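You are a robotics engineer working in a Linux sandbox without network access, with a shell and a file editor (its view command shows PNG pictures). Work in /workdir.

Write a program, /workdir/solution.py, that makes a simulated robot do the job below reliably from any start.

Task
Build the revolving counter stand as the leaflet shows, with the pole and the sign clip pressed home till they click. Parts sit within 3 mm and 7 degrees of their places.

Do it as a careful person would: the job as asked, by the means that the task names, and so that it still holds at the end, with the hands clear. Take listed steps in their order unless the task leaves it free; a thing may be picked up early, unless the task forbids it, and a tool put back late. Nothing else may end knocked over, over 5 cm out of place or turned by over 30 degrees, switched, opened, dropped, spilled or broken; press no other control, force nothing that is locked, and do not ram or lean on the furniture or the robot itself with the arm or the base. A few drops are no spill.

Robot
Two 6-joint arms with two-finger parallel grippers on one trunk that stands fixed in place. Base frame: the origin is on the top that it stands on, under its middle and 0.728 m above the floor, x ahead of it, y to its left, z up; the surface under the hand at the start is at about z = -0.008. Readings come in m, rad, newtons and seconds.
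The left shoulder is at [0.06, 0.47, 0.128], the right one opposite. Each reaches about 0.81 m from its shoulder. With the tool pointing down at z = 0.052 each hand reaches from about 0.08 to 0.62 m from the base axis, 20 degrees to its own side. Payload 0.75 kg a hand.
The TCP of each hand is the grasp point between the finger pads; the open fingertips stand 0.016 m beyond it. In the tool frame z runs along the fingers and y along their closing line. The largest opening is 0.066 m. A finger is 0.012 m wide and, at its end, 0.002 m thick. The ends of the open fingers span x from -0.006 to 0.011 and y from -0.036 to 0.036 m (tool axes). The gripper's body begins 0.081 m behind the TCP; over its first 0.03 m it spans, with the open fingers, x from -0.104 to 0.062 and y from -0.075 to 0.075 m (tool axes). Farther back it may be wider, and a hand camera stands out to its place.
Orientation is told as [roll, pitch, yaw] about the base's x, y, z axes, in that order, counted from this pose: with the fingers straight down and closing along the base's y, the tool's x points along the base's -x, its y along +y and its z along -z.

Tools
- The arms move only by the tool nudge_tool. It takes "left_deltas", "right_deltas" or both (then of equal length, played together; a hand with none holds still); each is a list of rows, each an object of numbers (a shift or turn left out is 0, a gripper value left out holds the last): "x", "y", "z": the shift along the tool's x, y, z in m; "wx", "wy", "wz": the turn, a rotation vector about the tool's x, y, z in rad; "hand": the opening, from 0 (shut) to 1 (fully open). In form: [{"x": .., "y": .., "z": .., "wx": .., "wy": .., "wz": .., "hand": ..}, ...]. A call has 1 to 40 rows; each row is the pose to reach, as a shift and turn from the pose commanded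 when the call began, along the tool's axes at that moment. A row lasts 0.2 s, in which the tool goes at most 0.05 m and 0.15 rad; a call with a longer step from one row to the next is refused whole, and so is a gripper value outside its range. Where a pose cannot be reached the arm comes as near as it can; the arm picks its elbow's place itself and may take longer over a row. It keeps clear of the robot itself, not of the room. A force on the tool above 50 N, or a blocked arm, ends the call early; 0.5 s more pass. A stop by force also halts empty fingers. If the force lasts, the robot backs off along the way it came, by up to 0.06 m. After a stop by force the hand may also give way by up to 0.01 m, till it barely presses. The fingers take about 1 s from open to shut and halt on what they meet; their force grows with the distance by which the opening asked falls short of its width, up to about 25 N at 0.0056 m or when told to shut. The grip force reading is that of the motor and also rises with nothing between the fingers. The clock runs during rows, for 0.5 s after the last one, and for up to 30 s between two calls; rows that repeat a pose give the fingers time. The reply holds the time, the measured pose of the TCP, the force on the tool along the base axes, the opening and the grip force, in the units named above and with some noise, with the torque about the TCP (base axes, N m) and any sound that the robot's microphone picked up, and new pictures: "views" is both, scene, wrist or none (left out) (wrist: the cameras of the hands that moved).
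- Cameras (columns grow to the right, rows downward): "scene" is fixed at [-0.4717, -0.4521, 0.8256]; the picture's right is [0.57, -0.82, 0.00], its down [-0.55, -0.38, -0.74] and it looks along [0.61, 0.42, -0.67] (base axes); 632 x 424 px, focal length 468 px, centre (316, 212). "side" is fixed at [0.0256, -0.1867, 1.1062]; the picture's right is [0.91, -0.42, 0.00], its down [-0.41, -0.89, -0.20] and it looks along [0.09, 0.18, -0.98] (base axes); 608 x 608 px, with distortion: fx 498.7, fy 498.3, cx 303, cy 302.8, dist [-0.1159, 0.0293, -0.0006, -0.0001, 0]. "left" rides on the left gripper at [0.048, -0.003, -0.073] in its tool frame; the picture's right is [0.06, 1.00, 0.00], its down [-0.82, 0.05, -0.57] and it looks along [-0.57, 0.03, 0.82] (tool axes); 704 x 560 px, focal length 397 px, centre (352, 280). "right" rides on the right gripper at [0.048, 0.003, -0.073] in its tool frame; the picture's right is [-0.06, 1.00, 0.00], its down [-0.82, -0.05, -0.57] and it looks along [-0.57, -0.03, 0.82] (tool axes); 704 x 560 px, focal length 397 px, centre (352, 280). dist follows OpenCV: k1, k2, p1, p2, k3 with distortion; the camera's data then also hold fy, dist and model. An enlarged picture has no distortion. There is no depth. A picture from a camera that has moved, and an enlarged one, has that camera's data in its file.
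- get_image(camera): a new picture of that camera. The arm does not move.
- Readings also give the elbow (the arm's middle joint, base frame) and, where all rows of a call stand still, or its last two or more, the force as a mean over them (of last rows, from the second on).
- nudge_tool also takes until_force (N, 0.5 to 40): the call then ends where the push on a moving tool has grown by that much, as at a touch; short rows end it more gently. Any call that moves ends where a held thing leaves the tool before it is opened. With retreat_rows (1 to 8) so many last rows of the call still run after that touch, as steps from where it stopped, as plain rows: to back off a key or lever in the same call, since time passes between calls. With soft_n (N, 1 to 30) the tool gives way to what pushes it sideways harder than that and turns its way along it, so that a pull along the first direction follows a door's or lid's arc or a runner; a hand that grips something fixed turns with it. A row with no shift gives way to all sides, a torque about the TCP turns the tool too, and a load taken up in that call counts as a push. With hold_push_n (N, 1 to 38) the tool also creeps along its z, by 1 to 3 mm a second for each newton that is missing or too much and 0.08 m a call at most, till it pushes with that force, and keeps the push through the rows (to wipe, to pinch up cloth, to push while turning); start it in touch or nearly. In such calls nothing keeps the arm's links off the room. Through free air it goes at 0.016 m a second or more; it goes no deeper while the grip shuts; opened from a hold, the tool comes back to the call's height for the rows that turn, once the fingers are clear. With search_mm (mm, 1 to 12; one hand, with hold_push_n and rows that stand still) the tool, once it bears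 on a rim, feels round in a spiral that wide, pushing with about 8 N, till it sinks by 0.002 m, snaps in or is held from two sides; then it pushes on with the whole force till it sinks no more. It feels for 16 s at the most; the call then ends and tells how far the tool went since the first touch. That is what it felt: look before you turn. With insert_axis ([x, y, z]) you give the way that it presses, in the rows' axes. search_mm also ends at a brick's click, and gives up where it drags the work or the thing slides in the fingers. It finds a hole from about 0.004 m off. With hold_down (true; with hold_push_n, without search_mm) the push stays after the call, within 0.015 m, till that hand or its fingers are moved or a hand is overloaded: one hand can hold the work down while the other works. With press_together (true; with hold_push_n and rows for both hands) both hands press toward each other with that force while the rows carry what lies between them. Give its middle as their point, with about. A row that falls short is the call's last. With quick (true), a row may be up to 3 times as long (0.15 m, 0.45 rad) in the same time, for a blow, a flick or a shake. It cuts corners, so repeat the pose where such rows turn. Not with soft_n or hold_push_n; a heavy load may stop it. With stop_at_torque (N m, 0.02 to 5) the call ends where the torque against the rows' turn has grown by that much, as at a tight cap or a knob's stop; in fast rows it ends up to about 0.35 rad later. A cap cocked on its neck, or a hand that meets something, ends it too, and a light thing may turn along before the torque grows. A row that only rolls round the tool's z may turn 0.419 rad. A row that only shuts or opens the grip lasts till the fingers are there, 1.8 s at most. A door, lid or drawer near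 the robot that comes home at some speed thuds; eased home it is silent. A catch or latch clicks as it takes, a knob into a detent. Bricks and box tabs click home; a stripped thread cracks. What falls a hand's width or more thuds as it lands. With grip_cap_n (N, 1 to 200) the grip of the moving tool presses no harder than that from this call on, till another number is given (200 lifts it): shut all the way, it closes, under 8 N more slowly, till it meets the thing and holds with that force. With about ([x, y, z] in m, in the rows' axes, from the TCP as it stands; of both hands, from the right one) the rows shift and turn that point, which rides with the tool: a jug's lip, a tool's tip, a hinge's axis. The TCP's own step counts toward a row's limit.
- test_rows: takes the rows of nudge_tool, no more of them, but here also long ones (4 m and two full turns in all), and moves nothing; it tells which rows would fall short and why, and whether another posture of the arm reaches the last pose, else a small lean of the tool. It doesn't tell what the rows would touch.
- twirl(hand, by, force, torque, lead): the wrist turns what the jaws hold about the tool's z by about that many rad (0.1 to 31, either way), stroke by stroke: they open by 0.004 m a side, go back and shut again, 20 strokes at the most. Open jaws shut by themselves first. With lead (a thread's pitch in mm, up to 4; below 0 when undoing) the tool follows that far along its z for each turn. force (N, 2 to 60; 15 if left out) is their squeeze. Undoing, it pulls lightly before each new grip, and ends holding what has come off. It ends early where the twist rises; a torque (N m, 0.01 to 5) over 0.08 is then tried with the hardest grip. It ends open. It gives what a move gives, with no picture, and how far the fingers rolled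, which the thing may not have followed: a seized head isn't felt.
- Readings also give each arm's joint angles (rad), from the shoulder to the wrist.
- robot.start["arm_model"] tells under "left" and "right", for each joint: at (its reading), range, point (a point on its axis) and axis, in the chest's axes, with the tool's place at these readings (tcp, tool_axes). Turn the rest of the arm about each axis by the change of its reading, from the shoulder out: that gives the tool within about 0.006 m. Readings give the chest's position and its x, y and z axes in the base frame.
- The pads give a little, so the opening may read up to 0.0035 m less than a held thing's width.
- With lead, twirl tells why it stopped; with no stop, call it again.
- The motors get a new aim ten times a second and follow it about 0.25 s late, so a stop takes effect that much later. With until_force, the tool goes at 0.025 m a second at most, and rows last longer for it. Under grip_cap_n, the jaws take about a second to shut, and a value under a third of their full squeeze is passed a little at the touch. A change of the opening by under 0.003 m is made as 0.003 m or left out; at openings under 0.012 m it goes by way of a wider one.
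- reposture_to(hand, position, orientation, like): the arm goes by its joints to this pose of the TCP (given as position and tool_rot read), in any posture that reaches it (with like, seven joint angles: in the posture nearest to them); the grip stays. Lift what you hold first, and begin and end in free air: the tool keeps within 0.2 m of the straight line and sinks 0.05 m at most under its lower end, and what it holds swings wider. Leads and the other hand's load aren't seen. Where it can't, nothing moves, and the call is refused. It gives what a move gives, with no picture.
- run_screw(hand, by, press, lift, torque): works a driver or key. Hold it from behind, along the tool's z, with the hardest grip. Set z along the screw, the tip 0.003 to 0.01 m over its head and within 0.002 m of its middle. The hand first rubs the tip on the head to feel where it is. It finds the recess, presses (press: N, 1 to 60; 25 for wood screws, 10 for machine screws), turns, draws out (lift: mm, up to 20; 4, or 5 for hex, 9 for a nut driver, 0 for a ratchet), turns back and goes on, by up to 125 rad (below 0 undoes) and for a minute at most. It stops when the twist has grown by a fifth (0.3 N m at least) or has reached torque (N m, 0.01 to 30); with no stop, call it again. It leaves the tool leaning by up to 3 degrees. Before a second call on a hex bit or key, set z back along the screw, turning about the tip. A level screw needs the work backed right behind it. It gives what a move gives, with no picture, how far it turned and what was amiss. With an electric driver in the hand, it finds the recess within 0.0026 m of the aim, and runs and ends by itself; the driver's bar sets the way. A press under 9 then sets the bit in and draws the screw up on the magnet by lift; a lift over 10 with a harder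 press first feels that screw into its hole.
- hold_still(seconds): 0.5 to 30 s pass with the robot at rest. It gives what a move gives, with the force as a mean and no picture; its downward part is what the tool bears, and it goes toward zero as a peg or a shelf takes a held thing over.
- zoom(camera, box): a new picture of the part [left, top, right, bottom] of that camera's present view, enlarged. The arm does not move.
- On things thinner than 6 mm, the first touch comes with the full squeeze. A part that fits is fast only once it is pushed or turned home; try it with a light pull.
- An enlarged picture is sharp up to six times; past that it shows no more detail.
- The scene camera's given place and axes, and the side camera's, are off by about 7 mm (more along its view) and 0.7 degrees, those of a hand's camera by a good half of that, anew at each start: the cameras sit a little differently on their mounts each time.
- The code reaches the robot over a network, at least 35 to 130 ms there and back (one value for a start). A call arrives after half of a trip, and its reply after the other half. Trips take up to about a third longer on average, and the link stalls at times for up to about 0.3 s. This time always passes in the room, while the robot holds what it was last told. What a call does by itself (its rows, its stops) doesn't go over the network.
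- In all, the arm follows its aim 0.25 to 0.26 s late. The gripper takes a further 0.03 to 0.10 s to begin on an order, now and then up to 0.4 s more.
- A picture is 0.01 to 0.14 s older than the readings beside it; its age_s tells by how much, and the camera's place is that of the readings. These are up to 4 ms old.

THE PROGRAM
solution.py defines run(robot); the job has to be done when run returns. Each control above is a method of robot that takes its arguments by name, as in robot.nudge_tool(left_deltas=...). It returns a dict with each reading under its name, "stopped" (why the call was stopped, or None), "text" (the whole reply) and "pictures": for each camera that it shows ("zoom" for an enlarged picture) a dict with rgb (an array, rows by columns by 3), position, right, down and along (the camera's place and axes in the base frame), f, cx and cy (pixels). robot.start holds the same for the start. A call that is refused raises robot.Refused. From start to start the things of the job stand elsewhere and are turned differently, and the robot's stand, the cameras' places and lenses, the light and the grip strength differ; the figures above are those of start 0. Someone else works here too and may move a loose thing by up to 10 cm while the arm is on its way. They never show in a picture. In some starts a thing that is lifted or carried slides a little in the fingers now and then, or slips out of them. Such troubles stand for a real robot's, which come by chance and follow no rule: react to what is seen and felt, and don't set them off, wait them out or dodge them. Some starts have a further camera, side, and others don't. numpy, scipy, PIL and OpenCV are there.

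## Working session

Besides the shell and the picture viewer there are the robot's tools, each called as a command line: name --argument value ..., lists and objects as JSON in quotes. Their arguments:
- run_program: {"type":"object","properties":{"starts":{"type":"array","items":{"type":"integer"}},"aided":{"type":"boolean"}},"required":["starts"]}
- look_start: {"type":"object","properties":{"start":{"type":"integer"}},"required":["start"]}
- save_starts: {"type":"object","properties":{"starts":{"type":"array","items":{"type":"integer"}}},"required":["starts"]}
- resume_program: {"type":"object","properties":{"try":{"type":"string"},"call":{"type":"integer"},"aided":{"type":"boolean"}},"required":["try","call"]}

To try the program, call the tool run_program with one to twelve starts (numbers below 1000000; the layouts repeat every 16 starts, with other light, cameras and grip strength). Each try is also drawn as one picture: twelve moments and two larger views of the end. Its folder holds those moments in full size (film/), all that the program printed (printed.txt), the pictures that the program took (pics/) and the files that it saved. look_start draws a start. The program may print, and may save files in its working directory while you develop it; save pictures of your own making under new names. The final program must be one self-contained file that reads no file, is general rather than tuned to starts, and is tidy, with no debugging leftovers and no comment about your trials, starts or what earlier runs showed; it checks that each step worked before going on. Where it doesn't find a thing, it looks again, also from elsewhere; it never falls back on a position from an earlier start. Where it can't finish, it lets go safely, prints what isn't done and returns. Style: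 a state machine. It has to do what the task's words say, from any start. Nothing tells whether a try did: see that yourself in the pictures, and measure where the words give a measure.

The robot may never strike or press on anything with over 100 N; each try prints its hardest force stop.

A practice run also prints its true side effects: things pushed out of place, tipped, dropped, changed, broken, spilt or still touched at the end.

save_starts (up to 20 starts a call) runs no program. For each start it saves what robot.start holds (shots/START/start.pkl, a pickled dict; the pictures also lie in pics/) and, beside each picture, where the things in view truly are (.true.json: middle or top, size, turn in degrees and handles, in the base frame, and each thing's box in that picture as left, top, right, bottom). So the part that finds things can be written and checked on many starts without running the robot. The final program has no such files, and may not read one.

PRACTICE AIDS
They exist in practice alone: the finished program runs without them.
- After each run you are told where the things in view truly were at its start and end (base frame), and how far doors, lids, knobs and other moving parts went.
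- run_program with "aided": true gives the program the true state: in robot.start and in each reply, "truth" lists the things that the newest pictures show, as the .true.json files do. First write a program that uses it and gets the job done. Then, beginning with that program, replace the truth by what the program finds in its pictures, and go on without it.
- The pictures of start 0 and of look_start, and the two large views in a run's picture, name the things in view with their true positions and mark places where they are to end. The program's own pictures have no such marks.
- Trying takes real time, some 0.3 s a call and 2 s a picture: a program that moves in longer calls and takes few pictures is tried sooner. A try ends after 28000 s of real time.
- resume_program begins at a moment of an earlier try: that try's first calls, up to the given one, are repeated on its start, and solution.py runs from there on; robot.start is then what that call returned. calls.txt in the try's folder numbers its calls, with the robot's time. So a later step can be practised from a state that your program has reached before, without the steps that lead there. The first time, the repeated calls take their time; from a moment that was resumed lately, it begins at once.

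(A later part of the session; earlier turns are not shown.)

View /workdir/dev/m.png

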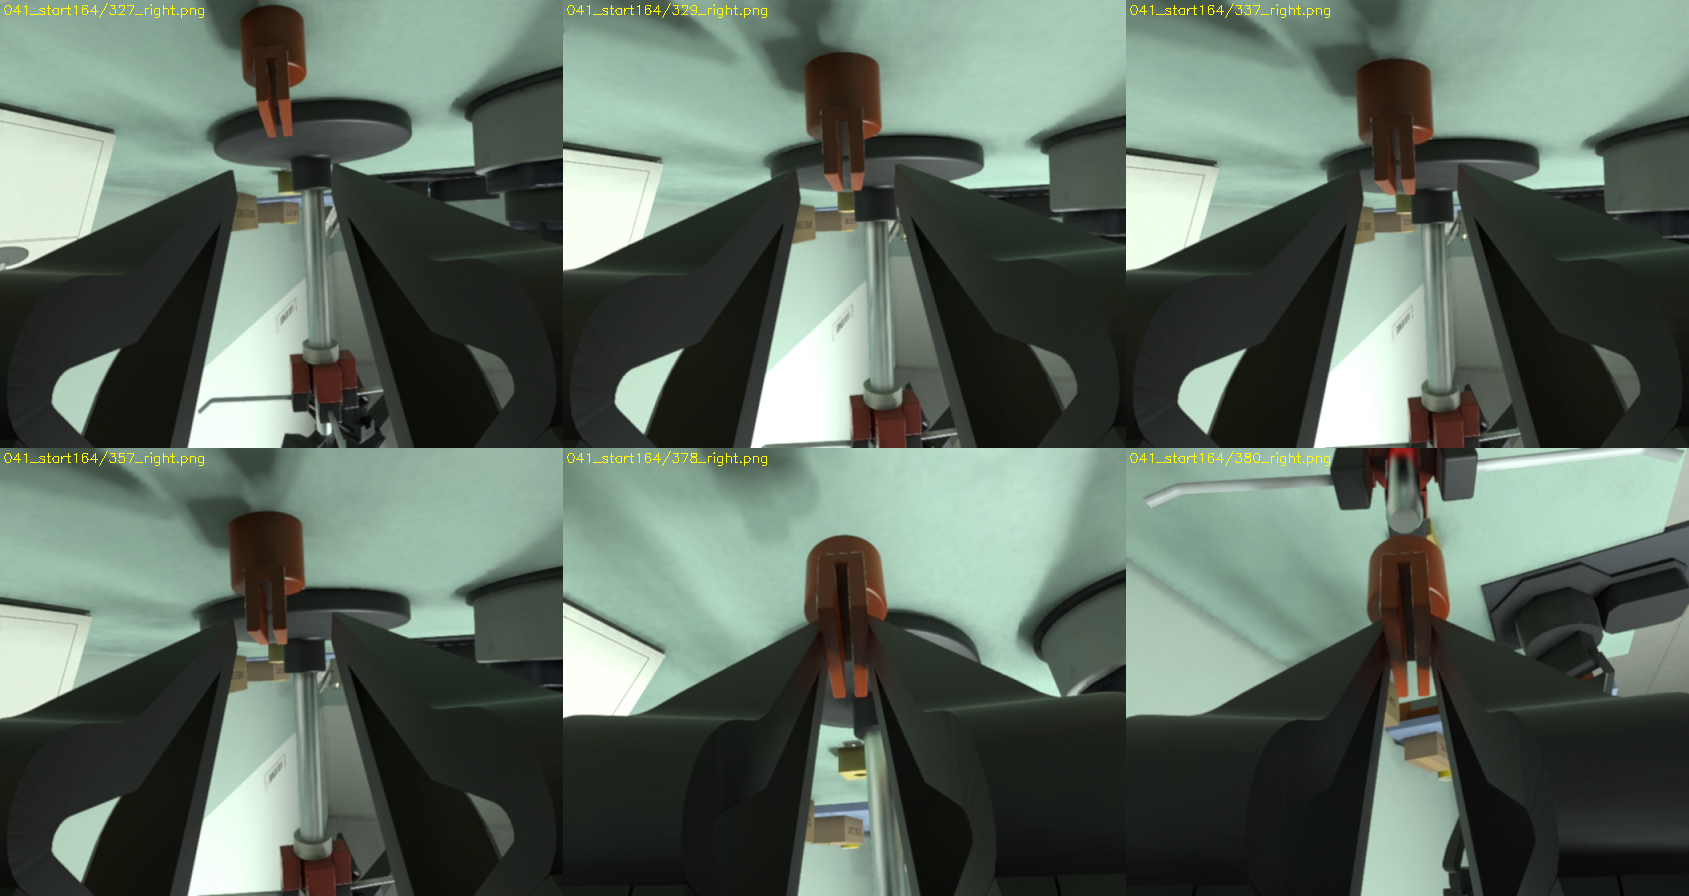

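```bash
cd /workdir/dev && cat src/s65_scene.py
```

```text
# ---------------------------------------------------------------- the scene: looking, finding, obstacles

ORIGIN = np.eye(4)
MAST = [bar((0.005, 0, 0.05), (-0.22, 0, 0.8), 0.027), lump(ORIGIN, (0, 0, 0.06), (0.02, 0.02, 0.03), 0.018),
        lump(ORIGIN, (0, 0, 0.01), (0.025, 0.025, 0.012), 0.028), lump(ORIGIN, (0, 0, 0.04), (0.01, 0.01, 0), 0.04)]
ARM_BASE = (((-0.05, 0, -0.13), (0.16, 0.105, 0.004), 0.002), ((-0.04, 0, -0.105), (0.08, 0.04, 0.012), 0.028),
            ((0, 0, -0.104), (0.035, 0.035, 0.02), 0.072), ((0, 0, -0.02), (0, 0, 0), 0.048))
UNSEEN_HEIGHT = 0.285
LEAFLET_WIDTH, LEAFLET_LENGTH, LEAFLET_LEAN = 0.42, 0.297, 26 * DEG


def rest(height, lean=0.0, wobble=(0.1, 0.1)):
    """A way to rest: the pose over the table, and by how many degrees it may lean about the two level axes."""
    return frame(rot(EY * lean * DEG), EZ * height * MM), wobble


RESTS = {FOOT: rest(0), BLOCK: rest(0), RING: rest(0), HUB: rest(0), CLIP: rest(0),
         HOOK: rest(25, 3, (0.7, 1)), CARD: rest(5, 0, (2.5, 0.2))}
UPSIDE_DOWN = rest(HUB_HEIGHT, 180)[0]
ON_END = [rest(HUB_REACH, 90)[0] @ upright((0, 0, 0), k * np.pi / 2) for k in range(4)]
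HOLDERS = {HOOK: ((-19, -24, -25), (19, 24, -0.5)), CARD: ((-64, -14, -5), (64, 14, 12))}


def holder_shape(kind):
    """The bulk of what a kind stands in at first, if anything."""
    shape = Shape()
    if kind in HOLDERS:
        shape.block(*HOLDERS[kind])
    return shape


def widths(pixels):
    """How far pixels spread in each of four directions."""
    return np.ptp(pixels @ np.array([flat(k * np.pi / 4)[:2] for k in range(4)]).T, axis=0)


def table_hue(hues):
    """The hue of the table, which is the greenest large surface among the given hues."""
    if not len(hues):
        return -0.2
    greenest = np.median(hues[hues.sum(1) <= np.percentile(hues.sum(1), 40)], 0)
    return np.median(np.vstack([hues[np.linalg.norm(hues - greenest, axis=1) < 0.09], greenest]), 0)


def pallor(view):
    """How far each pixel is lighter than its surroundings, and less green than these unless it is overexposed."""
    around = cv2.resize(cv2.medianBlur(np.uint8(view.smooth[::4, ::4]), 21), tuple(view.size)) + 8.0
    room = np.clip(np.log(263 / around[..., [0, 2]].mean(2)) / 0.6, 0.2, 1)
    excess = np.log((view.smooth + 8) / around) / room[..., None]
    lighter = excess[..., [0, 2]].mean(2)
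    pale = np.maximum(ramp(lighter - excess[..., 1], 0.02, 0.07), ramp(view.smooth.max(2), 235, 248))
    return ramp(lighter, 0.08, 0.3) * pale


class Scene:
    """The arms, the cameras and the things, as far as they are known."""

    def __init__(self, link):
        self.belief = Belief()
        self.arms = [Arm(link, side, self.belief) for side in ("left", "right")]
        self.table = Node(self.belief, None, None, upright((0, 0, -0.005)), spread((0, 0, 6), 0))
        self.things, self.holders, self.leaflet, self.paper = [], {}, [], []
        for arm in self.arms:
            self.sight_fingers(arm, arm.camera.lens)

    def known(self):
        return [thing for thing in self.things if not any(node.lost for node in thing.lineage())]

    def of(self, kind):
        return [thing for thing in self.known() if thing.kind is kind]

    def other(self, arm):
        return self.arms[arm is self.arms[0]]

    # obstacles

    def space(self, arm, opening, skip=(), sink=0.0, coming=()):
        """What the arm and its load must avoid, with coming postures of the other arm; sink lowers the table."""
        obstacles, scale = MAST + self.leaflet, self.belief.scale
        for each in self.arms:
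            obstacles += [lump(upright(each.chain.shoulder), *part) for part in ARM_BASE]
        other = self.other(arm)
        for posture in (other.posture, *coming):
            (_, elbow, wrist, _), tool = other.chain.links(posture), other.chain.pose(posture)
            obstacles += [bar(other.chain.shoulder, elbow, 0.05), bar(elbow, wrist, 0.045),
                          lump(tool, (0, 0, -0.16), (0, 0, 0.04), 0.045),
                          lump(tool, (-0.021, 0, -0.105), (0.07, 0.06, 0.012), 0.016),
                          lump(tool, (0, 0, -0.036), (0.008, other.opening / 2 + 0.012, 0.04), 0.014)]
        for thing in self.things:
            if thing not in skip and thing.parent is not arm:
                obstacles += [lump(thing.pose, centre * scale, half * scale, radius)
                              for centre, half, radius in thing.kind.bulk]
        for owner, pose in self.holders.items():
            if owner not in skip:
                low, high = np.array(HOLDERS[owner.kind]) * MM * scale
                obstacles.append(lump(pose, (low + high) / 2, (high - low) / 2, 0.0))
        balls = hand_balls(opening)
        if arm.held and arm.held not in skip:
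            balls = np.vstack([balls, load_balls(arm.held.kind, arm.held.local, scale)])
        return Space(arm.chain, balls, obstacles, self.table.pose[2, 3] - sink if self.leaflet else UNSEEN_HEIGHT)

    def hands(self, camera):
        """The grippers as solids in the camera's frame."""
        return [solid for arm in self.arms
                for solid in moved_solids(finger_shape(arm.opening).screens, inv(camera.pose) @ arm.pose)]

    def screens(self, camera, pose, kind, thing=None):
        """The solids that may hide a thing at this pose in the camera's frame."""
        scale, back, solids = self.belief.scale, inv(camera.pose), self.hands(camera)
        spot = apply(pose, kind.mark * scale)
        for other in self.known():
            centre = apply(back @ other.pose, other.kind.mark * scale)
            nearest = spot * np.clip(centre @ spot / (spot @ spot), 0, 1)
            if other is not thing and np.linalg.norm(centre - nearest) < 0.6 * (kind.size + other.kind.size):
                solids += [(normals, offsets + 0.7 * MM)
                           for normals, offsets in moved_solids(other.kind.shape.solids, back @ other.pose, scale)]
        for owner, place in self.holders.items():
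            solids += moved_solids(holder_shape(owner.kind).solids, back @ place, scale)
        return solids

    # looking at what is known

    def sight_fingers(self, arm, view):
        guess, slope = self.belief.expected(arm, arm.camera, 1.0)
        cov = slope @ self.belief.cov @ slope.T + spread(0.3, 0.1)
        fit = locate(view, finger_shape(arm.opening), guess, 1.0, cov)
        if fit.share > 0.6:
            self.belief.update(arm, arm.camera, fit)

    def absorb(self, camera, view, thing, least):
        """Fit a thing in one picture and learn from a fit that is good enough; returns its merit and if it was."""
        belief = self.belief
        guess, slope = belief.expected(thing, camera, belief.scale)
        fit = locate(view, thing.kind.shape, guess, belief.scale, slope @ belief.cov @ slope.T + spread(0.3, 0.2),
                     self.screens(camera, guess, thing.kind, thing))
        if fit.count < 20:
            return None, False
        surprise = belief.surprise(thing, camera, fit)
        good = fit.share > least and surprise < 4.5
        if good:
            belief.update(thing, camera, fit)
        return fit.share - min(0.025 * max(surprise - 2, 0) ** 2, 0.3), good

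    def sight(self, views, thing, stirs=(0, 1, 3), least=0.5, elsewhere=()):
        """Fit a thing in pictures of one moment, given with their cameras; tells whether it was seen.

        It is also tried as stirred by so many times its slack, and at other poses on its parent. These count only
        where they fit clearly better, taking all the pictures together.
        """
        belief, start, trials = self.belief, self.belief.save(), []
        for local, stir in [(None, stir) for stir in stirs] + [(local, 4) for local in elsewhere]:
            if local is not None and max(trial[0] for trial in trials) > 0.68:
                break
            belief.restore(start)
            if local is None:
                for node in thing.lineage():
                    node.loosen(stir)
                for camera, _ in views if thing.parent not in self.arms else ():
                    camera.parent.loosen(1.5 * min(stir, 3))
            else:
                thing.local = local
                thing.loosen(stir)
            merits, goods = zip(*(self.absorb(camera, view, thing, least) for camera, view in views))
            shown = [merit for merit in merits if merit is not None]
            handicap = 0.025 * min(stir, 4) + 0.025 * (local is not None)
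            trials.append(((sum(shown) + least * merits.count(None)) / len(views) - handicap,
                           any(goods) and max(shown) - handicap > least, belief.save()))
            if any(goods) and min(shown) > 0.78:
                break
        _, seen, state = max(trials, key=lambda trial: trial[0])
        belief.restore(state if seen else start)
        self.note_holders()
        return seen

    def note_holders(self):
        for owner in self.known():
            if owner.kind in HOLDERS and owner.parent is self.table:
                self.holders[owner] = upright(owner.pose[:3, 3], heading(owner.pose[:3, 0]))

    def look(self, camera, things, **options):
        """Take one picture of the things; returns those that were seen in it."""
        views = [(camera, camera.picture())]
        return [thing for thing in things if self.sight(views, thing, **options)]

    def shows(self, camera, view, thing, detail):
        """Whether a picture in which a thing has been sighted shows the edges of a detail on it."""
        pose = inv(camera.pose) @ thing.pose
        fit = refine(view, detail, pose, self.belief.scale, pose, spread(0.3, 0.2), self.hands(camera), [2])
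        return fit.count < 20 or fit.share > 0.45

    # finding what is not known

    def patches(self, camera, view, keenness):
        """Maps of the picture: what lies open on the table near the hand, bare table, and the fit of each paint.

        keenness: from 1 up; the higher, the fainter the colours that count
        """
        pixels = np.stack(np.meshgrid(*(np.arange(2, size, 4) for size in view.size)), -1)
        rays, eye = view.ray(pixels).reshape(-1, 3), camera.pose
        rays *= np.minimum((self.table.pose[2, 3] - eye[2, 3]) / np.minimum(rays @ eye[2, :3], -1e-6), 2)[:, None]
        spots = apply(eye, rays)
        clear = ~hidden(rays, np.zeros(3), self.hands(camera))
        near = clear & (spots[:, 0] > -0.14) & (np.linalg.norm(rays, axis=1) < 0.62)
        middle = clear & (np.abs(spots[:, 0] - 0.16) < 0.18) & (np.abs(spots[:, 1]) < 0.36)
        clear, near, middle = (cv2.resize(mask.reshape(pixels.shape[:2]).astype(np.uint8), tuple(view.size),
                                          interpolation=cv2.INTER_NEAREST) > 0 for mask in (clear, near, middle))
        level = np.log(view.smooth + 8)
        hue = level[..., [0, 2]] - level[..., 1:2]
        hue -= table_hue(hue[middle & (level[..., 1] > 4.1)][::5])
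        bare = (np.linalg.norm(hue, axis=2) < 0.07) & clear
        sums = cv2.GaussianBlur(np.dstack([level[::4, ::4, 1], np.ones(bare[::4, ::4].shape)]) * bare[::4, ::4, None],
                                (0, 0), 9)
        shine = level[..., 1] - cv2.resize((sums[..., 0] + 5e-4) / (sums[..., 1] + 1e-4), tuple(view.size))
        paints = colour_fit(view.smooth)
        dull = ramp(-np.abs(hue - 0.18).max(2), -0.3, -0.22)
        grey = ramp(hue.mean(2), 0.04, 0.1) * dull
        paints[..., WHITE] = dull * pallor(view)
        paints[..., DARK] = grey * ramp(-shine, 0.05, 0.45)
        paints[..., PLAIN] = grey * ramp(shine, -0.5, -0.2)
        paints[..., WOOD] = ramp(hue[..., 0] - hue[..., 1], 0.1, 0.28) * ramp(-abs(hue[..., 0] - 0.4), -0.36, -0.26)
        paints[..., YELLOW] = ramp(-hue[..., 1], 0.3, 0.6) * ramp(hue[..., 0], -0.02, 0.08)
        return clear, near, bare, np.minimum(paints * keenness, 1)

    def guesses(self, eye, view, kind, shape, pixels):
        """The poses, best first, in which the kind's edges fit a patch of its colour."""
        scale, ranked = self.belief.scale, []
        ray = eye[:3, :3] @ view.ray(pixels.mean(0))
        shrink = maps = None
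        for yaw in np.arange(0, kind.period + 1e-6, 12 * DEG if kind.size > 0.08 else 18 * DEG):
            pose = upright(self.table.pose[:3, 3], yaw) @ sized(RESTS[kind][0], scale)
            mark = apply(pose, kind.mark * scale)
            depth = (mark[2] - eye[2, 3]) / min(ray[2], -1e-6)
            span = kind.size * scale / depth * view.focal
            if not 0.25 * span < widths(pixels).max() < 2.2 * span:
                continue
            pose = shifted(pose, eye[:3, 3] + ray * depth - mark)
            trace = Trace(view, shape, inv(eye) @ pose, scale)
            if len(trace.index) < 20 or np.any(widths(pixels) > 2.2 * widths(trace.pixels)):
                continue
            if maps is None:
                shrink = max(1.0, span / 36)
                maps = edge_maps(view, shrink)
            shifts = np.stack(np.meshgrid(np.arange(-7, 8), np.arange(-7, 8)), -1).reshape(-1, 1, 2) * shrink
            chosen = np.unique(np.linspace(0, len(trace.index) - 1, 100).astype(int))
            scores = overlay_score(trace, chosen, trace.pixels[chosen] + shifts, maps, shrink)
            moved = eye[:3, :3] @ view.ray(pixels.mean(0) + shifts[np.argmax(scores), 0])
            ranked.append((scores.max(), shifted(pose, moved * depth * ray[2] / moved[2] - ray * depth)))
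        return sorted(ranked, key=lambda entry: -entry[0])

    def overlap(self, view, kind, fit, patch, bare):
        """How much of a patch the fitted shape spans, times how little bare table shows where the shape should be."""
        outline = Trace(view, kind.shape, fit.pose, fit.scale).pixels
        hull = cv2.convexHull(outline.round().astype(np.int32))
        span = cv2.polylines(cv2.fillConvexPoly(np.zeros(patch.shape, np.uint8), hull, 1), [hull], True, 1, 5) > 0
        pixels = np.argwhere(span)[::1 + span.sum() // 2000, ::-1]
        inside = pixels[hidden(view.ray(pixels), np.zeros(3), moved_solids(kind.shape.solids, fit.pose, fit.scale))]
        return span[patch].mean() * (1 - bare[inside[:, 1], inside[:, 0]].sum() / (len(inside) + 1))

    def detect(self, camera, view, maps, kind):
        """Look for things of a kind that rest on the table; returns (fit, pose), best first."""
        eye, shape, found = camera.pose, holder_shape(kind).join(kind.shape), []
        clear, near, bare, paints = maps
        brink = cv2.erode(np.uint8(clear), np.ones((5, 5), np.uint8), borderValue=0) == 0
        paint = paints[..., kind.paint]
        for strictness in (0.3, 0.7):
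            _, labels, stats, _ = cv2.connectedComponentsWithStats(np.uint8((paint > strictness) & clear))
            for label in 1 + np.flatnonzero(stats[1:, 4] > 60):
                patch = labels == label
                if near[patch].mean() < 0.9 or brink[patch].mean() > 0.01:
                    continue
                if np.percentile(paint[patch], 80) < 0.7 or any(entry[1][patch].mean() > 0.5 for entry in found):
                    continue
                for score, pose in self.guesses(eye, view, kind, shape, np.argwhere(patch)[:, ::-1])[:2]:
                    if score < 0.25 or self.crowded(pose, kind, self.known()):
                        continue
                    guess = inv(eye) @ pose
                    cov = turned_spread(spread(40 * kind.size, (*np.add(RESTS[kind][1], 0.7), 6)), guess[:3, :3])
                    cov[3:, 3:] += self.belief.doubt(self.table, camera)[3:, 3:]
                    cov[:3, :3] += np.outer(guess[:3, 3], guess[:3, 3]) * (self.belief.cov[0, 0] + 0.02 ** 2)
                    fit = locate(view, shape, guess, self.belief.scale, cov, self.screens(camera, guess, kind))
                    if fit.share > (0.8 if kind is HOOK else 0.7) and fit.count > 0.6 * fit.unhidden:
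                        merit = fit.share * self.overlap(view, kind, fit, patch, bare)
                        if merit > 0.55:
                            found.append((merit, patch, fit, pose))
        return [entry[2:] for entry in sorted(found, key=lambda entry: -entry[0])]

    def resting(self, pose, kind):
        """The berth of a thing that rests on the table at about this pose."""
        wobble, turns = RESTS[kind][1], kind.period > 0
        lift = 3 if kind is BLOCK else 1.5 if max(wobble) > 0.1 else 0.15
        axes = rot(EZ * heading(pose[:3, 0]))
        return Berth(self.table, inv(self.table.pose) @ pose,
                     turned_spread(spread((50, 50, lift), (*wobble, 10 * turns)), axes),
                     turned_spread(spread((2, 2, 0.1 * lift), (wobble[0] / 3, wobble[1] / 3, 3 * turns)), axes))

    @staticmethod
    def crowded(pose, kind, things):
        """Whether one of the things takes up the room that a kind would need at this pose."""
        offsets = [apply(thing.pose, thing.kind.mark) - apply(pose, kind.mark) for thing in things]
        return any(np.linalg.norm(offset * [1, 1, 0.4]) < 0.028 for offset in offsets)

    def admit(self, camera, view, kind, fit, berth):
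        """Take a find for a thing that was lost, or else for a new one. A block counts only with the pole in it."""
        thing = next((each for each in self.things if each.kind is kind and each.lost), None)
        if not thing:
            thing = Node(self.belief, kind, *berth)
            self.things.append(thing)
            if kind is BLOCK:
                self.things.append(Node(self.belief, POLE, thing, upright(EZ * 5 * MM),
                                        spread((1, 1, 3), (0.7, 0.7, 0)), spread(0.5, (1, 1, 0))))
        thing.attach(*berth)
        thing.lost = self.belief.surprise(thing, camera, fit) > (6 if kind is CARD else 4.5)
        if not thing.lost:
            self.belief.update(thing, camera, fit)
            thing.lost = not all(self.sight([(camera, view)], each) for each in self.things if each.parent is thing)
            self.note_holders()

    def take_stock(self, camera, counts, keenness):
        """Sight the things in a wide picture, and look on the table for what is missing of the counts per kind."""
        view = camera.picture()
        for thing in sorted(self.things, key=lambda each: -each.kind.size):
            if thing.lost and self.crowded(thing.pose, thing.kind, self.of(thing.kind)):
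                continue
            if thing.lost != (thing.parent is self.table) and np.linalg.norm(gap(thing.pose, camera.pose)[:3]) < 0.58:
                thing.lost &= not self.sight([(camera, view)], thing, (0.5,), 0.7 if thing.lost else 0.6)
        maps = self.patches(camera, view, keenness)
        for kind, count in counts.items():
            for fit, pose in self.detect(camera, view, maps, kind) if len(self.of(kind)) < count else []:
                if len(self.of(kind)) < count and not self.crowded(camera.pose @ fit.pose, kind, self.known()):
                    self.admit(camera, view, kind, fit, self.resting(pose, kind))
        if not self.leaflet:
            clear, _, bare, paints = maps
            self.paper.append((view, inv(camera.pose), clear * (paints[..., PLAIN] - bare)))

    def place_leaflet(self):
        """Find the leaning board of the leaflet: paper just inside its edges, bare table just outside."""
        along, up = np.linspace(-0.47, 0.47, 16), np.linspace(0.05, 0.6, 6)
        rim = np.array([(u, 0, 0, 1) for u in along] + [(s / 2, v, -s, 0) for s in (-1, 1) for v in up])
        random = np.random.default_rng(3)
        tries = random.uniform([0.2, -0.55, -0.7, 1], [0.6, 0.2, 0.7, 1], (12000, 4))
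        for band in (0.025, 0.018, 0.012, 0.008, 0.005):
            scores = np.zeros(len(tries))
            for side in (1, -1):
                across = rim[:, 0] * LEAFLET_WIDTH * tries[:, 3:] + side * band * rim[:, 2]
                rise = rim[:, 1] * LEAFLET_LENGTH + side * band * rim[:, 3]
                back = np.where(rise > 0, rise * np.sin(LEAFLET_LEAN), rise)
                cos, sin = np.cos(tries[:, 2:3]), np.sin(tries[:, 2:3])
                height = self.table.pose[2, 3] + np.maximum(rise, 0) * np.cos(LEAFLET_LEAN)
                points = np.stack(np.broadcast_arrays(tries[:, :1] + back * cos - across * sin,
                                                      tries[:, 1:2] + back * sin + across * cos, height), -1)
                for view, camera, paper in self.paper:
                    pixels = view.project(apply(camera, points))
                    columns, rows = np.moveaxis(np.clip(pixels, 0, view.size - 1).astype(int), -1, 0)
                    scores += side * np.sum(paper[rows, columns] * view.holds(pixels), 1)
            best = tries[np.argsort(-scores)[:40]]
            tries = np.repeat(best, 60, 0) + random.standard_normal((2400, 4)) * band * [0.5, 1, 3, 2]
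            tries[:, 3] = np.clip(tries[:, 3], 0.9, 1.1)
        x, y, yaw, size = best[:10].mean(0)
        board = upright((x, y, self.table.pose[2, 3]), yaw) @ frame(rot(EY * LEAFLET_LEAN))
        half = np.array([0.1, LEAFLET_WIDTH * size / 2 + 0.01, LEAFLET_LENGTH * size / 2 + 0.005])
        self.leaflet = [lump(board, half * [1, 0, 1], half, 0.004)]
```

```bash
cd /workdir/dev && cat src/s30_vision.py src/s20_parts.py
```

```text
# ---------------------------------------------------------------- fitting shapes to pictures

def ramp(x, low, high):
    return np.clip((x - low) / (high - low), 0, 1)


def colour_fit(rgb):
    """How well colours agree with each of the paints, from 0 to 1, along a new last axis."""
    r, g, b = rgb[..., 0] + 8, rgb[..., 1] + 8, rgb[..., 2] + 8
    top = np.maximum(np.maximum(r, g), b)
    low = np.minimum(np.minimum(r, g), b)
    return np.stack([np.ones_like(r),
                     ramp(r / g / np.maximum(g / b, 1) ** 0.6, 1.14, 1.36),
                     ramp(top, 50, 110) * ramp(low / top, 0.55, 0.75),
                     ramp(-top, -170, -115) * ramp(low / top, 0.5, 0.7),
                     ramp(g / b, 1.5, 2.1) * ramp(g / r, 0.5, 0.62),
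                     ramp(r / b, 1.15, 1.45) * ramp(g / r, 0.5, 0.6) * ramp(r / g, 0.95, 1.05),
                     ramp(top, 45, 75)], -1)


class View:
    """A picture and its lens; pose is the camera's place as the robot reads it."""

    def __init__(self, picture):
        self.rgb = picture["rgb"]
        self.focal = float(picture["f"])
        self.centre = np.array([picture["cx"], picture["cy"]], float) - 0.5
        u, _, v = np.linalg.svd(np.array([picture["right"], picture["down"], picture["along"]], float).T)
        self.pose = frame(u @ v, picture["position"])
        self.size = np.array(self.rgb.shape[1::-1])
        self.smooth = cv2.GaussianBlur(self.rgb.astype(np.float32), (0, 0), 0.8)

    def project(self, points):
        return points[..., :2] / np.maximum(points[..., 2:], 1e-4) * self.focal + self.centre

    def ray(self, pixel):
        xy = (np.asarray(pixel, float) - self.centre) / self.focal
        return np.concatenate([xy, np.ones(xy.shape[:-1] + (1,))], -1)

    def holds(self, pixels, margin=4):
        return np.all((pixels > margin) & (pixels < self.size - 1 - margin), -1)

    def sample(self, pixels):
        grid = pixels.reshape(len(pixels), -1, 2).astype(np.float32)
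        values = cv2.remap(self.smooth, grid[..., 0], grid[..., 1], cv2.INTER_LINEAR, borderMode=cv2.BORDER_REPLICATE)
        return values.reshape(pixels.shape[:-1] + (-1,))


class Trace:
    """The visible edge samples of a shape at a pose in the camera's frame, and how they move with that pose."""

    def __init__(self, view, shape, pose, scale, blockers=()):
        eye = inv(pose)[:3, 3] / scale
        points, tangent, normal, on, rim = shape.outline(eye)
        placed = apply(pose, points * scale)
        on &= placed[:, 2] > 0.02
        index = np.flatnonzero(on)
        index = index[~hidden(points[index], eye, shape.solids)]
        self.unhidden = len(index)
        index = index[view.holds(view.project(placed[index]))]
        index = index[~hidden(placed[index], np.zeros(3), blockers)]
        self.index, self.points, self.rim = index, placed[index], rim[index]
        self.colour, self.weight = shape.samples[index, 14].astype(int), shape.samples[index, 15]
        if abs(unit(eye)[2]) < 0.9:
            self.colour[self.colour == METAL] = PLAIN
        self.pixels = view.project(self.points)
        along = unit(view.project(self.points + tangent[index] @ pose[:3, :3].T * 1e-5) - self.pixels)
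        outward = view.project(self.points + normal[index] @ pose[:3, :3].T * 1e-5) - self.pixels
        across = np.c_[-along[:, 1], along[:, 0]]
        self.along = along
        self.across = across * np.where(np.sum(across * outward, 1) < 0, -1, 1)[:, None]
        shift = np.stack([view.project(self.points + axis * 1e-6) - self.pixels for axis in np.eye(3)], -1) / 1e-6
        self.motion = np.concatenate([shift, np.cross((self.points - pose[:3, 3])[:, None], shift)], -1)
        self.slope = np.einsum("ni,nij->nj", self.across, self.motion)
        self.pixel_size = self.points[:, 2] / view.focal
        self.blur = np.hypot(0.45, np.where(self.rim, 0.03 * MM, 0.03 * MM + 0.35 * shape.samples[index, 12])
                             / self.pixel_size)

    def edges(self, view, reach):
        """The offsets of the few best edges across each sample within reach pixels, their strengths and merits."""
        steps = np.arange(-reach - 3, reach + 4)
        span = np.clip(0.45 * MM / self.pixel_size, 0.7, 3.0)[:, None, None] * np.arange(-2, 3)[:, None]
        grid = (self.pixels[:, None, None] + steps[:, None, None] * self.across[:, None, None]
                + (span * self.along[:, None])[:, None])
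        profile = view.sample(grid).mean(2)
        paint = np.take_along_axis(colour_fit(profile), self.colour[:, None, None], 2)[..., 0]
        level = np.log(profile + 25)
        change = level[:, 2:] - level[:, :-2]
        grey = change.mean(2)
        strength = np.sqrt(grey ** 2 + 2.0 * np.sum((change - grey[..., None]) ** 2, 2))
        left, middle, right = strength[:, 1:-3], strength[:, 2:-2], strength[:, 3:-1]
        peak = (middle >= left) & (middle > right) & view.holds(grid[:, 3:-3, 2], 1)
        fine = 0.5 * (left - right) / np.minimum(left - 2 * middle + right, -1e-9)
        inside = np.maximum(paint[:, :-6], paint[:, 1:-5])
        value = np.where(peak, middle * (0.25 + 0.75 * inside), 0)
        best = np.argsort(-value, 1)[:, :5]
        offset = np.take_along_axis(steps[3:-3] + np.clip(fine, -0.5, 0.5), best, 1)
        sure = peak * ramp(middle, 0.5 * EDGE_FLOOR, 2.5 * EDGE_FLOOR) * (0.4 + 0.6 * ramp(inside, 0, 0.6))
        return offset, np.take_along_axis(value, best, 1), np.take_along_axis(sure, best, 1)


class Fit:
    """A pose in the camera's frame, what the edges alone tell about it, and the share of the edges that were found."""

    def __init__(self, pose, scale):
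        self.pose, self.scale = pose, scale
        self.info = self.pull = None
        self.share, self.count, self.unhidden = 0.0, 0, 0


EDGE_FLOOR = 0.035
SWELL = 0.3


def refine(view, shape, pose, scale, prior, prior_cov, screens, windows):
    """Draw the shape's edges onto the picture's edges, in ever narrower windows (pixels).

    The whole outline may seem swollen or shrunk by about SWELL pixels, so a thin thing's width says little of depth.
    """
    prior_info, fit = np.linalg.inv(prior_cov), Fit(pose, scale)
    for window in windows:
        trace = Trace(view, shape, fit.pose, scale, screens)
        if len(trace.index) < 8:
            return Fit(pose, scale)
        width = np.maximum(window, 2.2 * trace.blur)
        offset, value, sure = trace.edges(view, int(2.5 * width.max()) + 1)
        start, step = gap(fit.pose, prior), np.zeros(6)
        for narrowing in (1.0, 1.0, 0.8, 0.6, 0.5):
            miss = offset - (trace.slope @ step)[:, None]
            scope = np.maximum(width * narrowing, 2.0 * trace.blur)
            near = np.exp(-0.5 * (miss / scope[:, None]) ** 2)
            pick = np.argmax(np.sqrt(value) * near, 1)[:, None]
            miss, near, found = (np.take_along_axis(a, pick, 1)[:, 0] for a in (miss, near, sure))
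            trust = trace.weight * found * near / (trace.blur ** 2 + (0.25 * scope) ** 2)
            info, pull = trace.slope.T @ (trace.slope * trust[:, None]), trace.slope.T @ (trust * miss)
            change = np.linalg.solve(info + prior_info, pull - prior_info @ (start + step))
            step += change
        agree = found * np.exp(-0.5 * (miss / (2.2 * trace.blur)) ** 2)
        swell = trust * trace.rim / np.sqrt(trust @ trace.rim + SWELL ** -2)
        tie = trace.slope.T @ swell
        info, pull = info - np.outer(tie, tie), pull - tie * (swell @ miss)
        fit.pose, fit.info, fit.pull = stepped(fit.pose, step), info, pull - info @ change
        fit.share, fit.count, fit.unhidden = agree @ trace.weight / trace.weight.sum(), len(agree), trace.unhidden
    return fit


def edge_maps(view, shrink):
    """Edge strength by direction, and the fit of the paints, in a picture shrunk by a factor."""
    small = cv2.resize(view.smooth, None, fx=1 / shrink, fy=1 / shrink, interpolation=cv2.INTER_AREA)
    level = np.log(small + 25)
    grey = level.mean(2, keepdims=True)
    level = np.concatenate([grey, 1.4 * (level - grey)], 2)
    dx, dy = cv2.Sobel(level, cv2.CV_32F, 1, 0, scale=0.25), cv2.Sobel(level, cv2.CV_32F, 0, 1, scale=0.25)
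    xx, yy, xy = np.sum(dx * dx, 2), np.sum(dy * dy, 2), np.sum(dx * dy, 2)
    direction = 0.5 * np.arctan2(2 * xy, xx - yy)
    strength = (xx + yy) / (xx + yy + (2.5 * EDGE_FLOOR) ** 2)
    maps = [cv2.GaussianBlur(strength * np.maximum(np.cos(2 * direction - k * np.pi / 4), 0) ** 2, (0, 0), 0.9)
            for k in range(8)]
    return np.array(maps), np.moveaxis(colour_fit(small), -1, 0)


def overlay_score(trace, chosen, pixels, maps, shrink):
    """How well the chosen samples overlie edges of their direction and colour, for each set of their places."""
    (edges, paints), across = maps, trace.across[chosen]
    weight = trace.weight[chosen] * np.where(trace.rim[chosen], 1, 0.6)
    bins = np.round(np.arctan2(across[:, 1], across[:, 0]) * 8 / np.pi).astype(int) % 8
    spots, limit = (pixels + 0.5) / shrink - 0.5, np.array(edges.shape[:0:-1]) - 1
    at = np.clip(np.round(spots).astype(int), 0, limit)
    inner = np.clip(np.round(spots - 1.2 * across).astype(int), 0, limit)
    paint = paints[trace.colour[chosen], inner[..., 1], inner[..., 0]]
    return (edges[bins, at[..., 1], at[..., 0]] * (0.3 + 0.7 * paint)) @ weight / weight.sum()


def search(view, shape, guess, scale, cov, screens):
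    """The few poses around a guess at which the shape's edges best overlie the picture's, and how coarsely."""
    trace = Trace(view, shape, guess, scale, screens)
    if len(trace.index) < 8:
        return [], 1
    root = np.linalg.cholesky(cov)
    chosen = np.unique(np.linspace(0, len(trace.index) - 1, 120).astype(int))
    motion = trace.motion[chosen] @ root
    effect = np.einsum("nij,nik->jk", motion, motion) / len(chosen)
    shrink = float(np.clip(np.sqrt(np.trace(effect) / 2) / 5, 1, max(1, np.ptp(trace.pixels, axis=0).max() / 45)))
    maps = edge_maps(view, shrink)
    sizes, axes = np.linalg.eigh(effect / shrink ** 2)
    sizes = np.sqrt(np.maximum(sizes, 1e-9))
    random = np.random.default_rng(1)
    draws = np.vstack([np.zeros(6), 1.3 * random.standard_normal((4000, 6))])
    for width, count in ((2.0, 40), (1.2, 24), (0.7, 12), (0.4, 8), (0, 3)):
        pixels = trace.pixels[chosen] + (draws @ motion.reshape(-1, 6).T).reshape(len(draws), -1, 2)
        scores = overlay_score(trace, chosen, pixels, maps, shrink) - 0.002 * np.sum(draws ** 2, 1)
        pool, leaders = draws[np.argsort(-scores)[:600]], []
        while len(pool) and len(leaders) < count:
            leaders.append(pool[0])
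            pool = pool[np.linalg.norm((pool - pool[0]) @ axes * sizes, axis=1) > 2.0]
        leaders = np.array(leaders)
        jitter = random.standard_normal((len(leaders), 1500 // count, 6)) * np.minimum(width / sizes, 0.7)
        draws = np.vstack([leaders, (leaders[:, None] + jitter @ axes.T).reshape(-1, 6)])
    return [stepped(guess, root @ draw) for draw in leaders], shrink


def locate(view, shape, guess, scale, cov, screens=()):
    """Search around the guess, and refine the best finds."""
    poses, shrink = search(view, shape, guess, scale, cov, screens)
    windows = [w for w in (2.5 * shrink, 1.5 * shrink, shrink) if w > 2] + [2, 1.5]
    fits = [refine(view, shape, pose, scale, guess, cov, screens, windows) for pose in poses + [guess]]
    info = np.linalg.inv(cov)
    return max(fits, key=lambda fit: fit.share - 0.004 * gap(fit.pose, guess) @ info @ gap(fit.pose, guess))


# ---------------------------------------------------------------- the parts, in millimetres at nominal size

UP, DOWN, OUT, IN = (0, 1), (0, -1), (1, 0), (-1, 0)
BOSS_TOP, SPIGOT, SHOULDER, POLE_TOP = 50.0, 32.0, 170.0, 250.0
RING_HEIGHT, HUB_HEIGHT, HUB_REACH, POCKET, TANG = 12.0, 26.0, 28.5, 21.2, 17.8
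CLIP_BORE, SLOT_FLOOR, CLIP_TOP = 16.0, 22.4, 37.2
CARD_HEIGHT, STRIPE = 66.0, 58.0


def foot_shape():
    shape = Shape()
    shape.circle(85, 11, (0.2, 1), OUT, 2, DARK, 72)
    shape.circle(85, 0, DOWN, OUT, 0, DARK, 72)
    shape.prism((0, 0, 0), (0, 0, 11), 85)
    shape.circle(8.6, BOSS_TOP, UP, IN, 0, PLAIN, 48)
    shape.circle(17.2, BOSS_TOP, UP, OUT, 1.2, PLAIN, 36, 0.6)
    shape.circle(17.3, 28, OUT, (0.3, 1), 0, PLAIN, 36, 0.4)
    shape.rod((0, 0, 28), (0, 0, BOSS_TOP), 17.2, PLAIN)
    return shape


def pole_shape():
    shape = Shape()
    shape.rod((0, 0, 2.5), (0, 0, SPIGOT), 8, METAL)
    shape.rod((0, 0, SPIGOT), (0, 0, SHOULDER), 10, PLAIN, 5, 0.5)
    shape.rod((0, 0, SHOULDER), (0, 0, POLE_TOP - 2.5), 7, PLAIN, 3, 0.7)
    shape.circle(8, 2.2, (1, -0.8), OUT, 0, METAL, 36)
    shape.circle(10, SPIGOT, DOWN, OUT, 0, METAL, 36, 0.5)
    shape.circle(10, SHOULDER, UP, OUT, 0, PLAIN, 36)
    shape.circle(5.2, POLE_TOP, UP, (1, 0.6), 0, PLAIN, 36)
    return shape


def ring_shape():
    shape = Shape()
    shape.circle(16, RING_HEIGHT, UP, OUT, 0, WHITE)
    shape.circle(16, 0, DOWN, OUT, 0, WHITE)
    shape.circle(7.45, RING_HEIGHT, UP, IN, 0, WHITE, 24)
    shape.rod((0, 0, 0), (0, 0, RING_HEIGHT), 16, WHITE)
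    return shape


def pockets_shape():
    shape, pocket = Shape(), Shape()
    pocket.mouth((16.8, -7.43), (25.55, 7.43), HUB_HEIGHT, 0.75, RED)
    for k in range(4):
        shape.join(pocket, upright((0, 0, 0), k * np.pi / 2))
    return shape


def hub_shape():
    shape, wing = pockets_shape(), Shape()
    shape.circle(7.45, HUB_HEIGHT, UP, IN, 0, RED, 24)
    shape.circle(7.45, 0, DOWN, IN, 0, RED, 24)
    shape.prism((0, 0, 0), (0, 0, HUB_HEIGHT), 15)
    wing.box((12, -10.4, 0), (HUB_REACH, 10.4, HUB_HEIGHT), 0.75, RED, skip=[(0, -1)])
    for k in range(4):
        shape.join(wing, upright((0, 0, 0), k * np.pi / 2))
    return shape


def hook_shape():
    shape, cap = Shape(), Shape()
    bend, tip = np.array([79, 0, 9.4]), np.array([90.2, 0, 19.4])
    shape.box((-7.05, -9, 0), (7.05, 9, 18), 1.5, DARK)
    shape.box((-3.95, -6.95, -TANG), (3.95, 6.95, 0), 0.9, DARK, skip=[(2, 1)])
    shape.rod((8, 0, 9.4), bend - 2 * EX, 2.22, WHITE, 3)
    shape.rod(bend + 2 * unit(tip - bend), tip, 2.22, WHITE, 1.5)
    cap.circle(2.22, 0, UP, OUT, 0, WHITE, 12)
    return shape.join(cap, frame(turn_onto(EZ, tip - bend), tip * MM))


def clip_shape():
    shape = Shape()
    shape.circle(12.42, 20.3, UP, OUT, 1.5, RED)
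    shape.circle(12.42, 0, DOWN, OUT, 0, RED)
    shape.circle(8.3, 0, DOWN, (-1, -1), 0, RED)
    shape.rod((0, 0, 0), (0, 0, 20.3), 12.42, RED)
    shape.box((-22, -5.5, 19.6), (22, 5.5, CLIP_TOP), 0.8, RED, skip=[(2, 1)])
    shape.solids.pop()
    shape.block((-22, -5.5, 19.6), (22, 5.5, SLOT_FLOOR), 0.45)
    for low, high in ((1.52, 5.5), (-5.5, -1.52)):
        cheek = Shape()
        cheek.box((-22, low, SLOT_FLOOR), (22, high, CLIP_TOP), 0.8, RED, skip=[(2, -1)])
        cheek.samples = cheek.samples[(np.abs(cheek.samples[:, 5]) < 0.5) | (np.abs(cheek.samples[:, 1]) < 3.5 * MM)]
        shape.join(cheek)
    return shape


def card_shape():
    shape = Shape()
    shape.box((-55, -1.26, 0), (55, 1.26, CARD_HEIGHT), 0.1, YELLOW, 3)
    shape.samples[shape.samples[:, 2] > STRIPE * MM, 14] = PLAIN
    for side in (-1, 1):
        shape.edge((-53, side * 1.26, STRIPE), (53, side * 1.26, STRIPE), EY * side, EY * side, 0, PLAIN, 3)
        for z, face in ((0, -EZ), (CARD_HEIGHT, EZ)):
            shape.edge((side * 55, -0.6, z), (side * 55, 0.6, z), EX * side, face, 0, YELLOW, 0.4, 0.7)
    return shape


def block_shape():
    shape = Shape()
    shape.box((-24, -24, 0), (24, 24, 35), 0.8, WOOD)
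    return shape


def finger_shape(opening):
    """The edges of both fingers that the hand's own camera sees against the room, and the fingers' bulk."""
    shape = Shape()
    for side in (-1, 1):
        inner = opening / MM / 2 + 0.15

        def corner(near, outer, back):
            return np.array([8.38 + 0.205 * back if near else -1.52 - 0.352 * back,
                             side * (inner + (1.84 + 0.425 * back if outer else 0.095 * back)), 16 - back])

        faces = np.array([[0, -side, -0.095], [0, side, 0.425], [1, 0, 0.205], [-1, 0, 0.352], [0, 0, 1]])
        inward, outward, near, far, _ = unit(faces)
        shape.edge(corner(1, 1, 0.5), corner(1, 1, 30), near, outward, 0, DARK, 1)
        shape.edge(corner(0, 0, 0.5), corner(0, 0, 40), far, inward, 0, DARK, 1.5)
        shape.edge(corner(0, 0, 0), corner(1, 0, 0), EZ, inward, 0, DARK, 0.7)
        shape.screens.append((faces, (np.sum(faces * [corner(0, 0, 0), corner(0, 1, 0), corner(1, 0, 0),
                                                      corner(0, 0, 0), corner(0, 0, 0)], 1) + 0.8) * MM))
        carrier = Shape()
        carrier.block((-25, min(side * (inner + 9), side * (inner + 75)), -90),
                      (19, max(side * (inner + 9), side * (inner + 75)), -38))
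        carrier.block((-104, min(0, side * 75), -200), (62, max(0, side * 75), -84))
        shape.screens += carrier.solids
    return shape


class Kind:
    """What is known of one sort of thing.

    paint, mark: the colour to look for, and the point in the middle of that colour
    period: the turn about its z after which it looks the same, 0 for any turn
    bulk: rounded boxes that enclose it, as (centre, half sizes, radius)
    """

    def __init__(self, name, shape, paint, mark, period, bulk):
        self.name, self.shape, self.paint, self.mark, self.period = name, shape, paint, np.array(mark) * MM, period
        self.bulk = [(np.array(centre) * MM, np.array(half) * MM, radius * MM) for centre, half, radius in bulk]
        self.size = np.linalg.norm(np.ptp(shape.samples[:, :3], axis=0))


FOOT = Kind("foot", foot_shape(), DARK, (0, 0, 18), 0,
            [((0, 0, 0), (72, 30, 0), 14), ((0, 0, 0), (30, 72, 0), 14), ((0, 0, 0), (55, 55, 0), 14),
             ((0, 0, 12), (25, 25, 0), 14), ((0, 0, 30), (0, 0, 8), 19)])
POLE = Kind("pole", pole_shape(), PLAIN, (0, 0, 125), 0, [((0, 0, 125), (0, 0, 116), 10)])
RING = Kind("bearing ring", ring_shape(), WHITE, (0, 0, 9), 0, [((0, 0, 6), (9, 9, 0), 7)])
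HUB = Kind("hub", hub_shape(), RED, (0, 0, 18), np.pi / 2,
           [((0, 0, 13), (25, 7, 9), 4), ((0, 0, 13), (7, 25, 9), 4)])
HOOK = Kind("hook", hook_shape(), WHITE, (49, 0, 10), 2 * np.pi,
            [((0, 0, 0), (3, 5, 14), 4), ((43, 0, 9.4), (36, 0, 0), 3), ((85, 0, 15), (3, 0, 3), 4)])
CLIP = Kind("sign clip", clip_shape(), RED, (0, 0, 24), np.pi,
            [((0, 0, 10), (5, 5, 3), 8), ((0, 0, 28), (18, 1, 5), 5)])
CARD = Kind("sign card", card_shape(), YELLOW, (0, 0, 36), np.pi, [((0, 0, 33), (53, 0, 31), 3)])
BLOCK = Kind("pole's block", block_shape(), WOOD, (0, 0, 27), np.pi / 2, [((0, 0, 17), (23, 23, 17), 2)])
```

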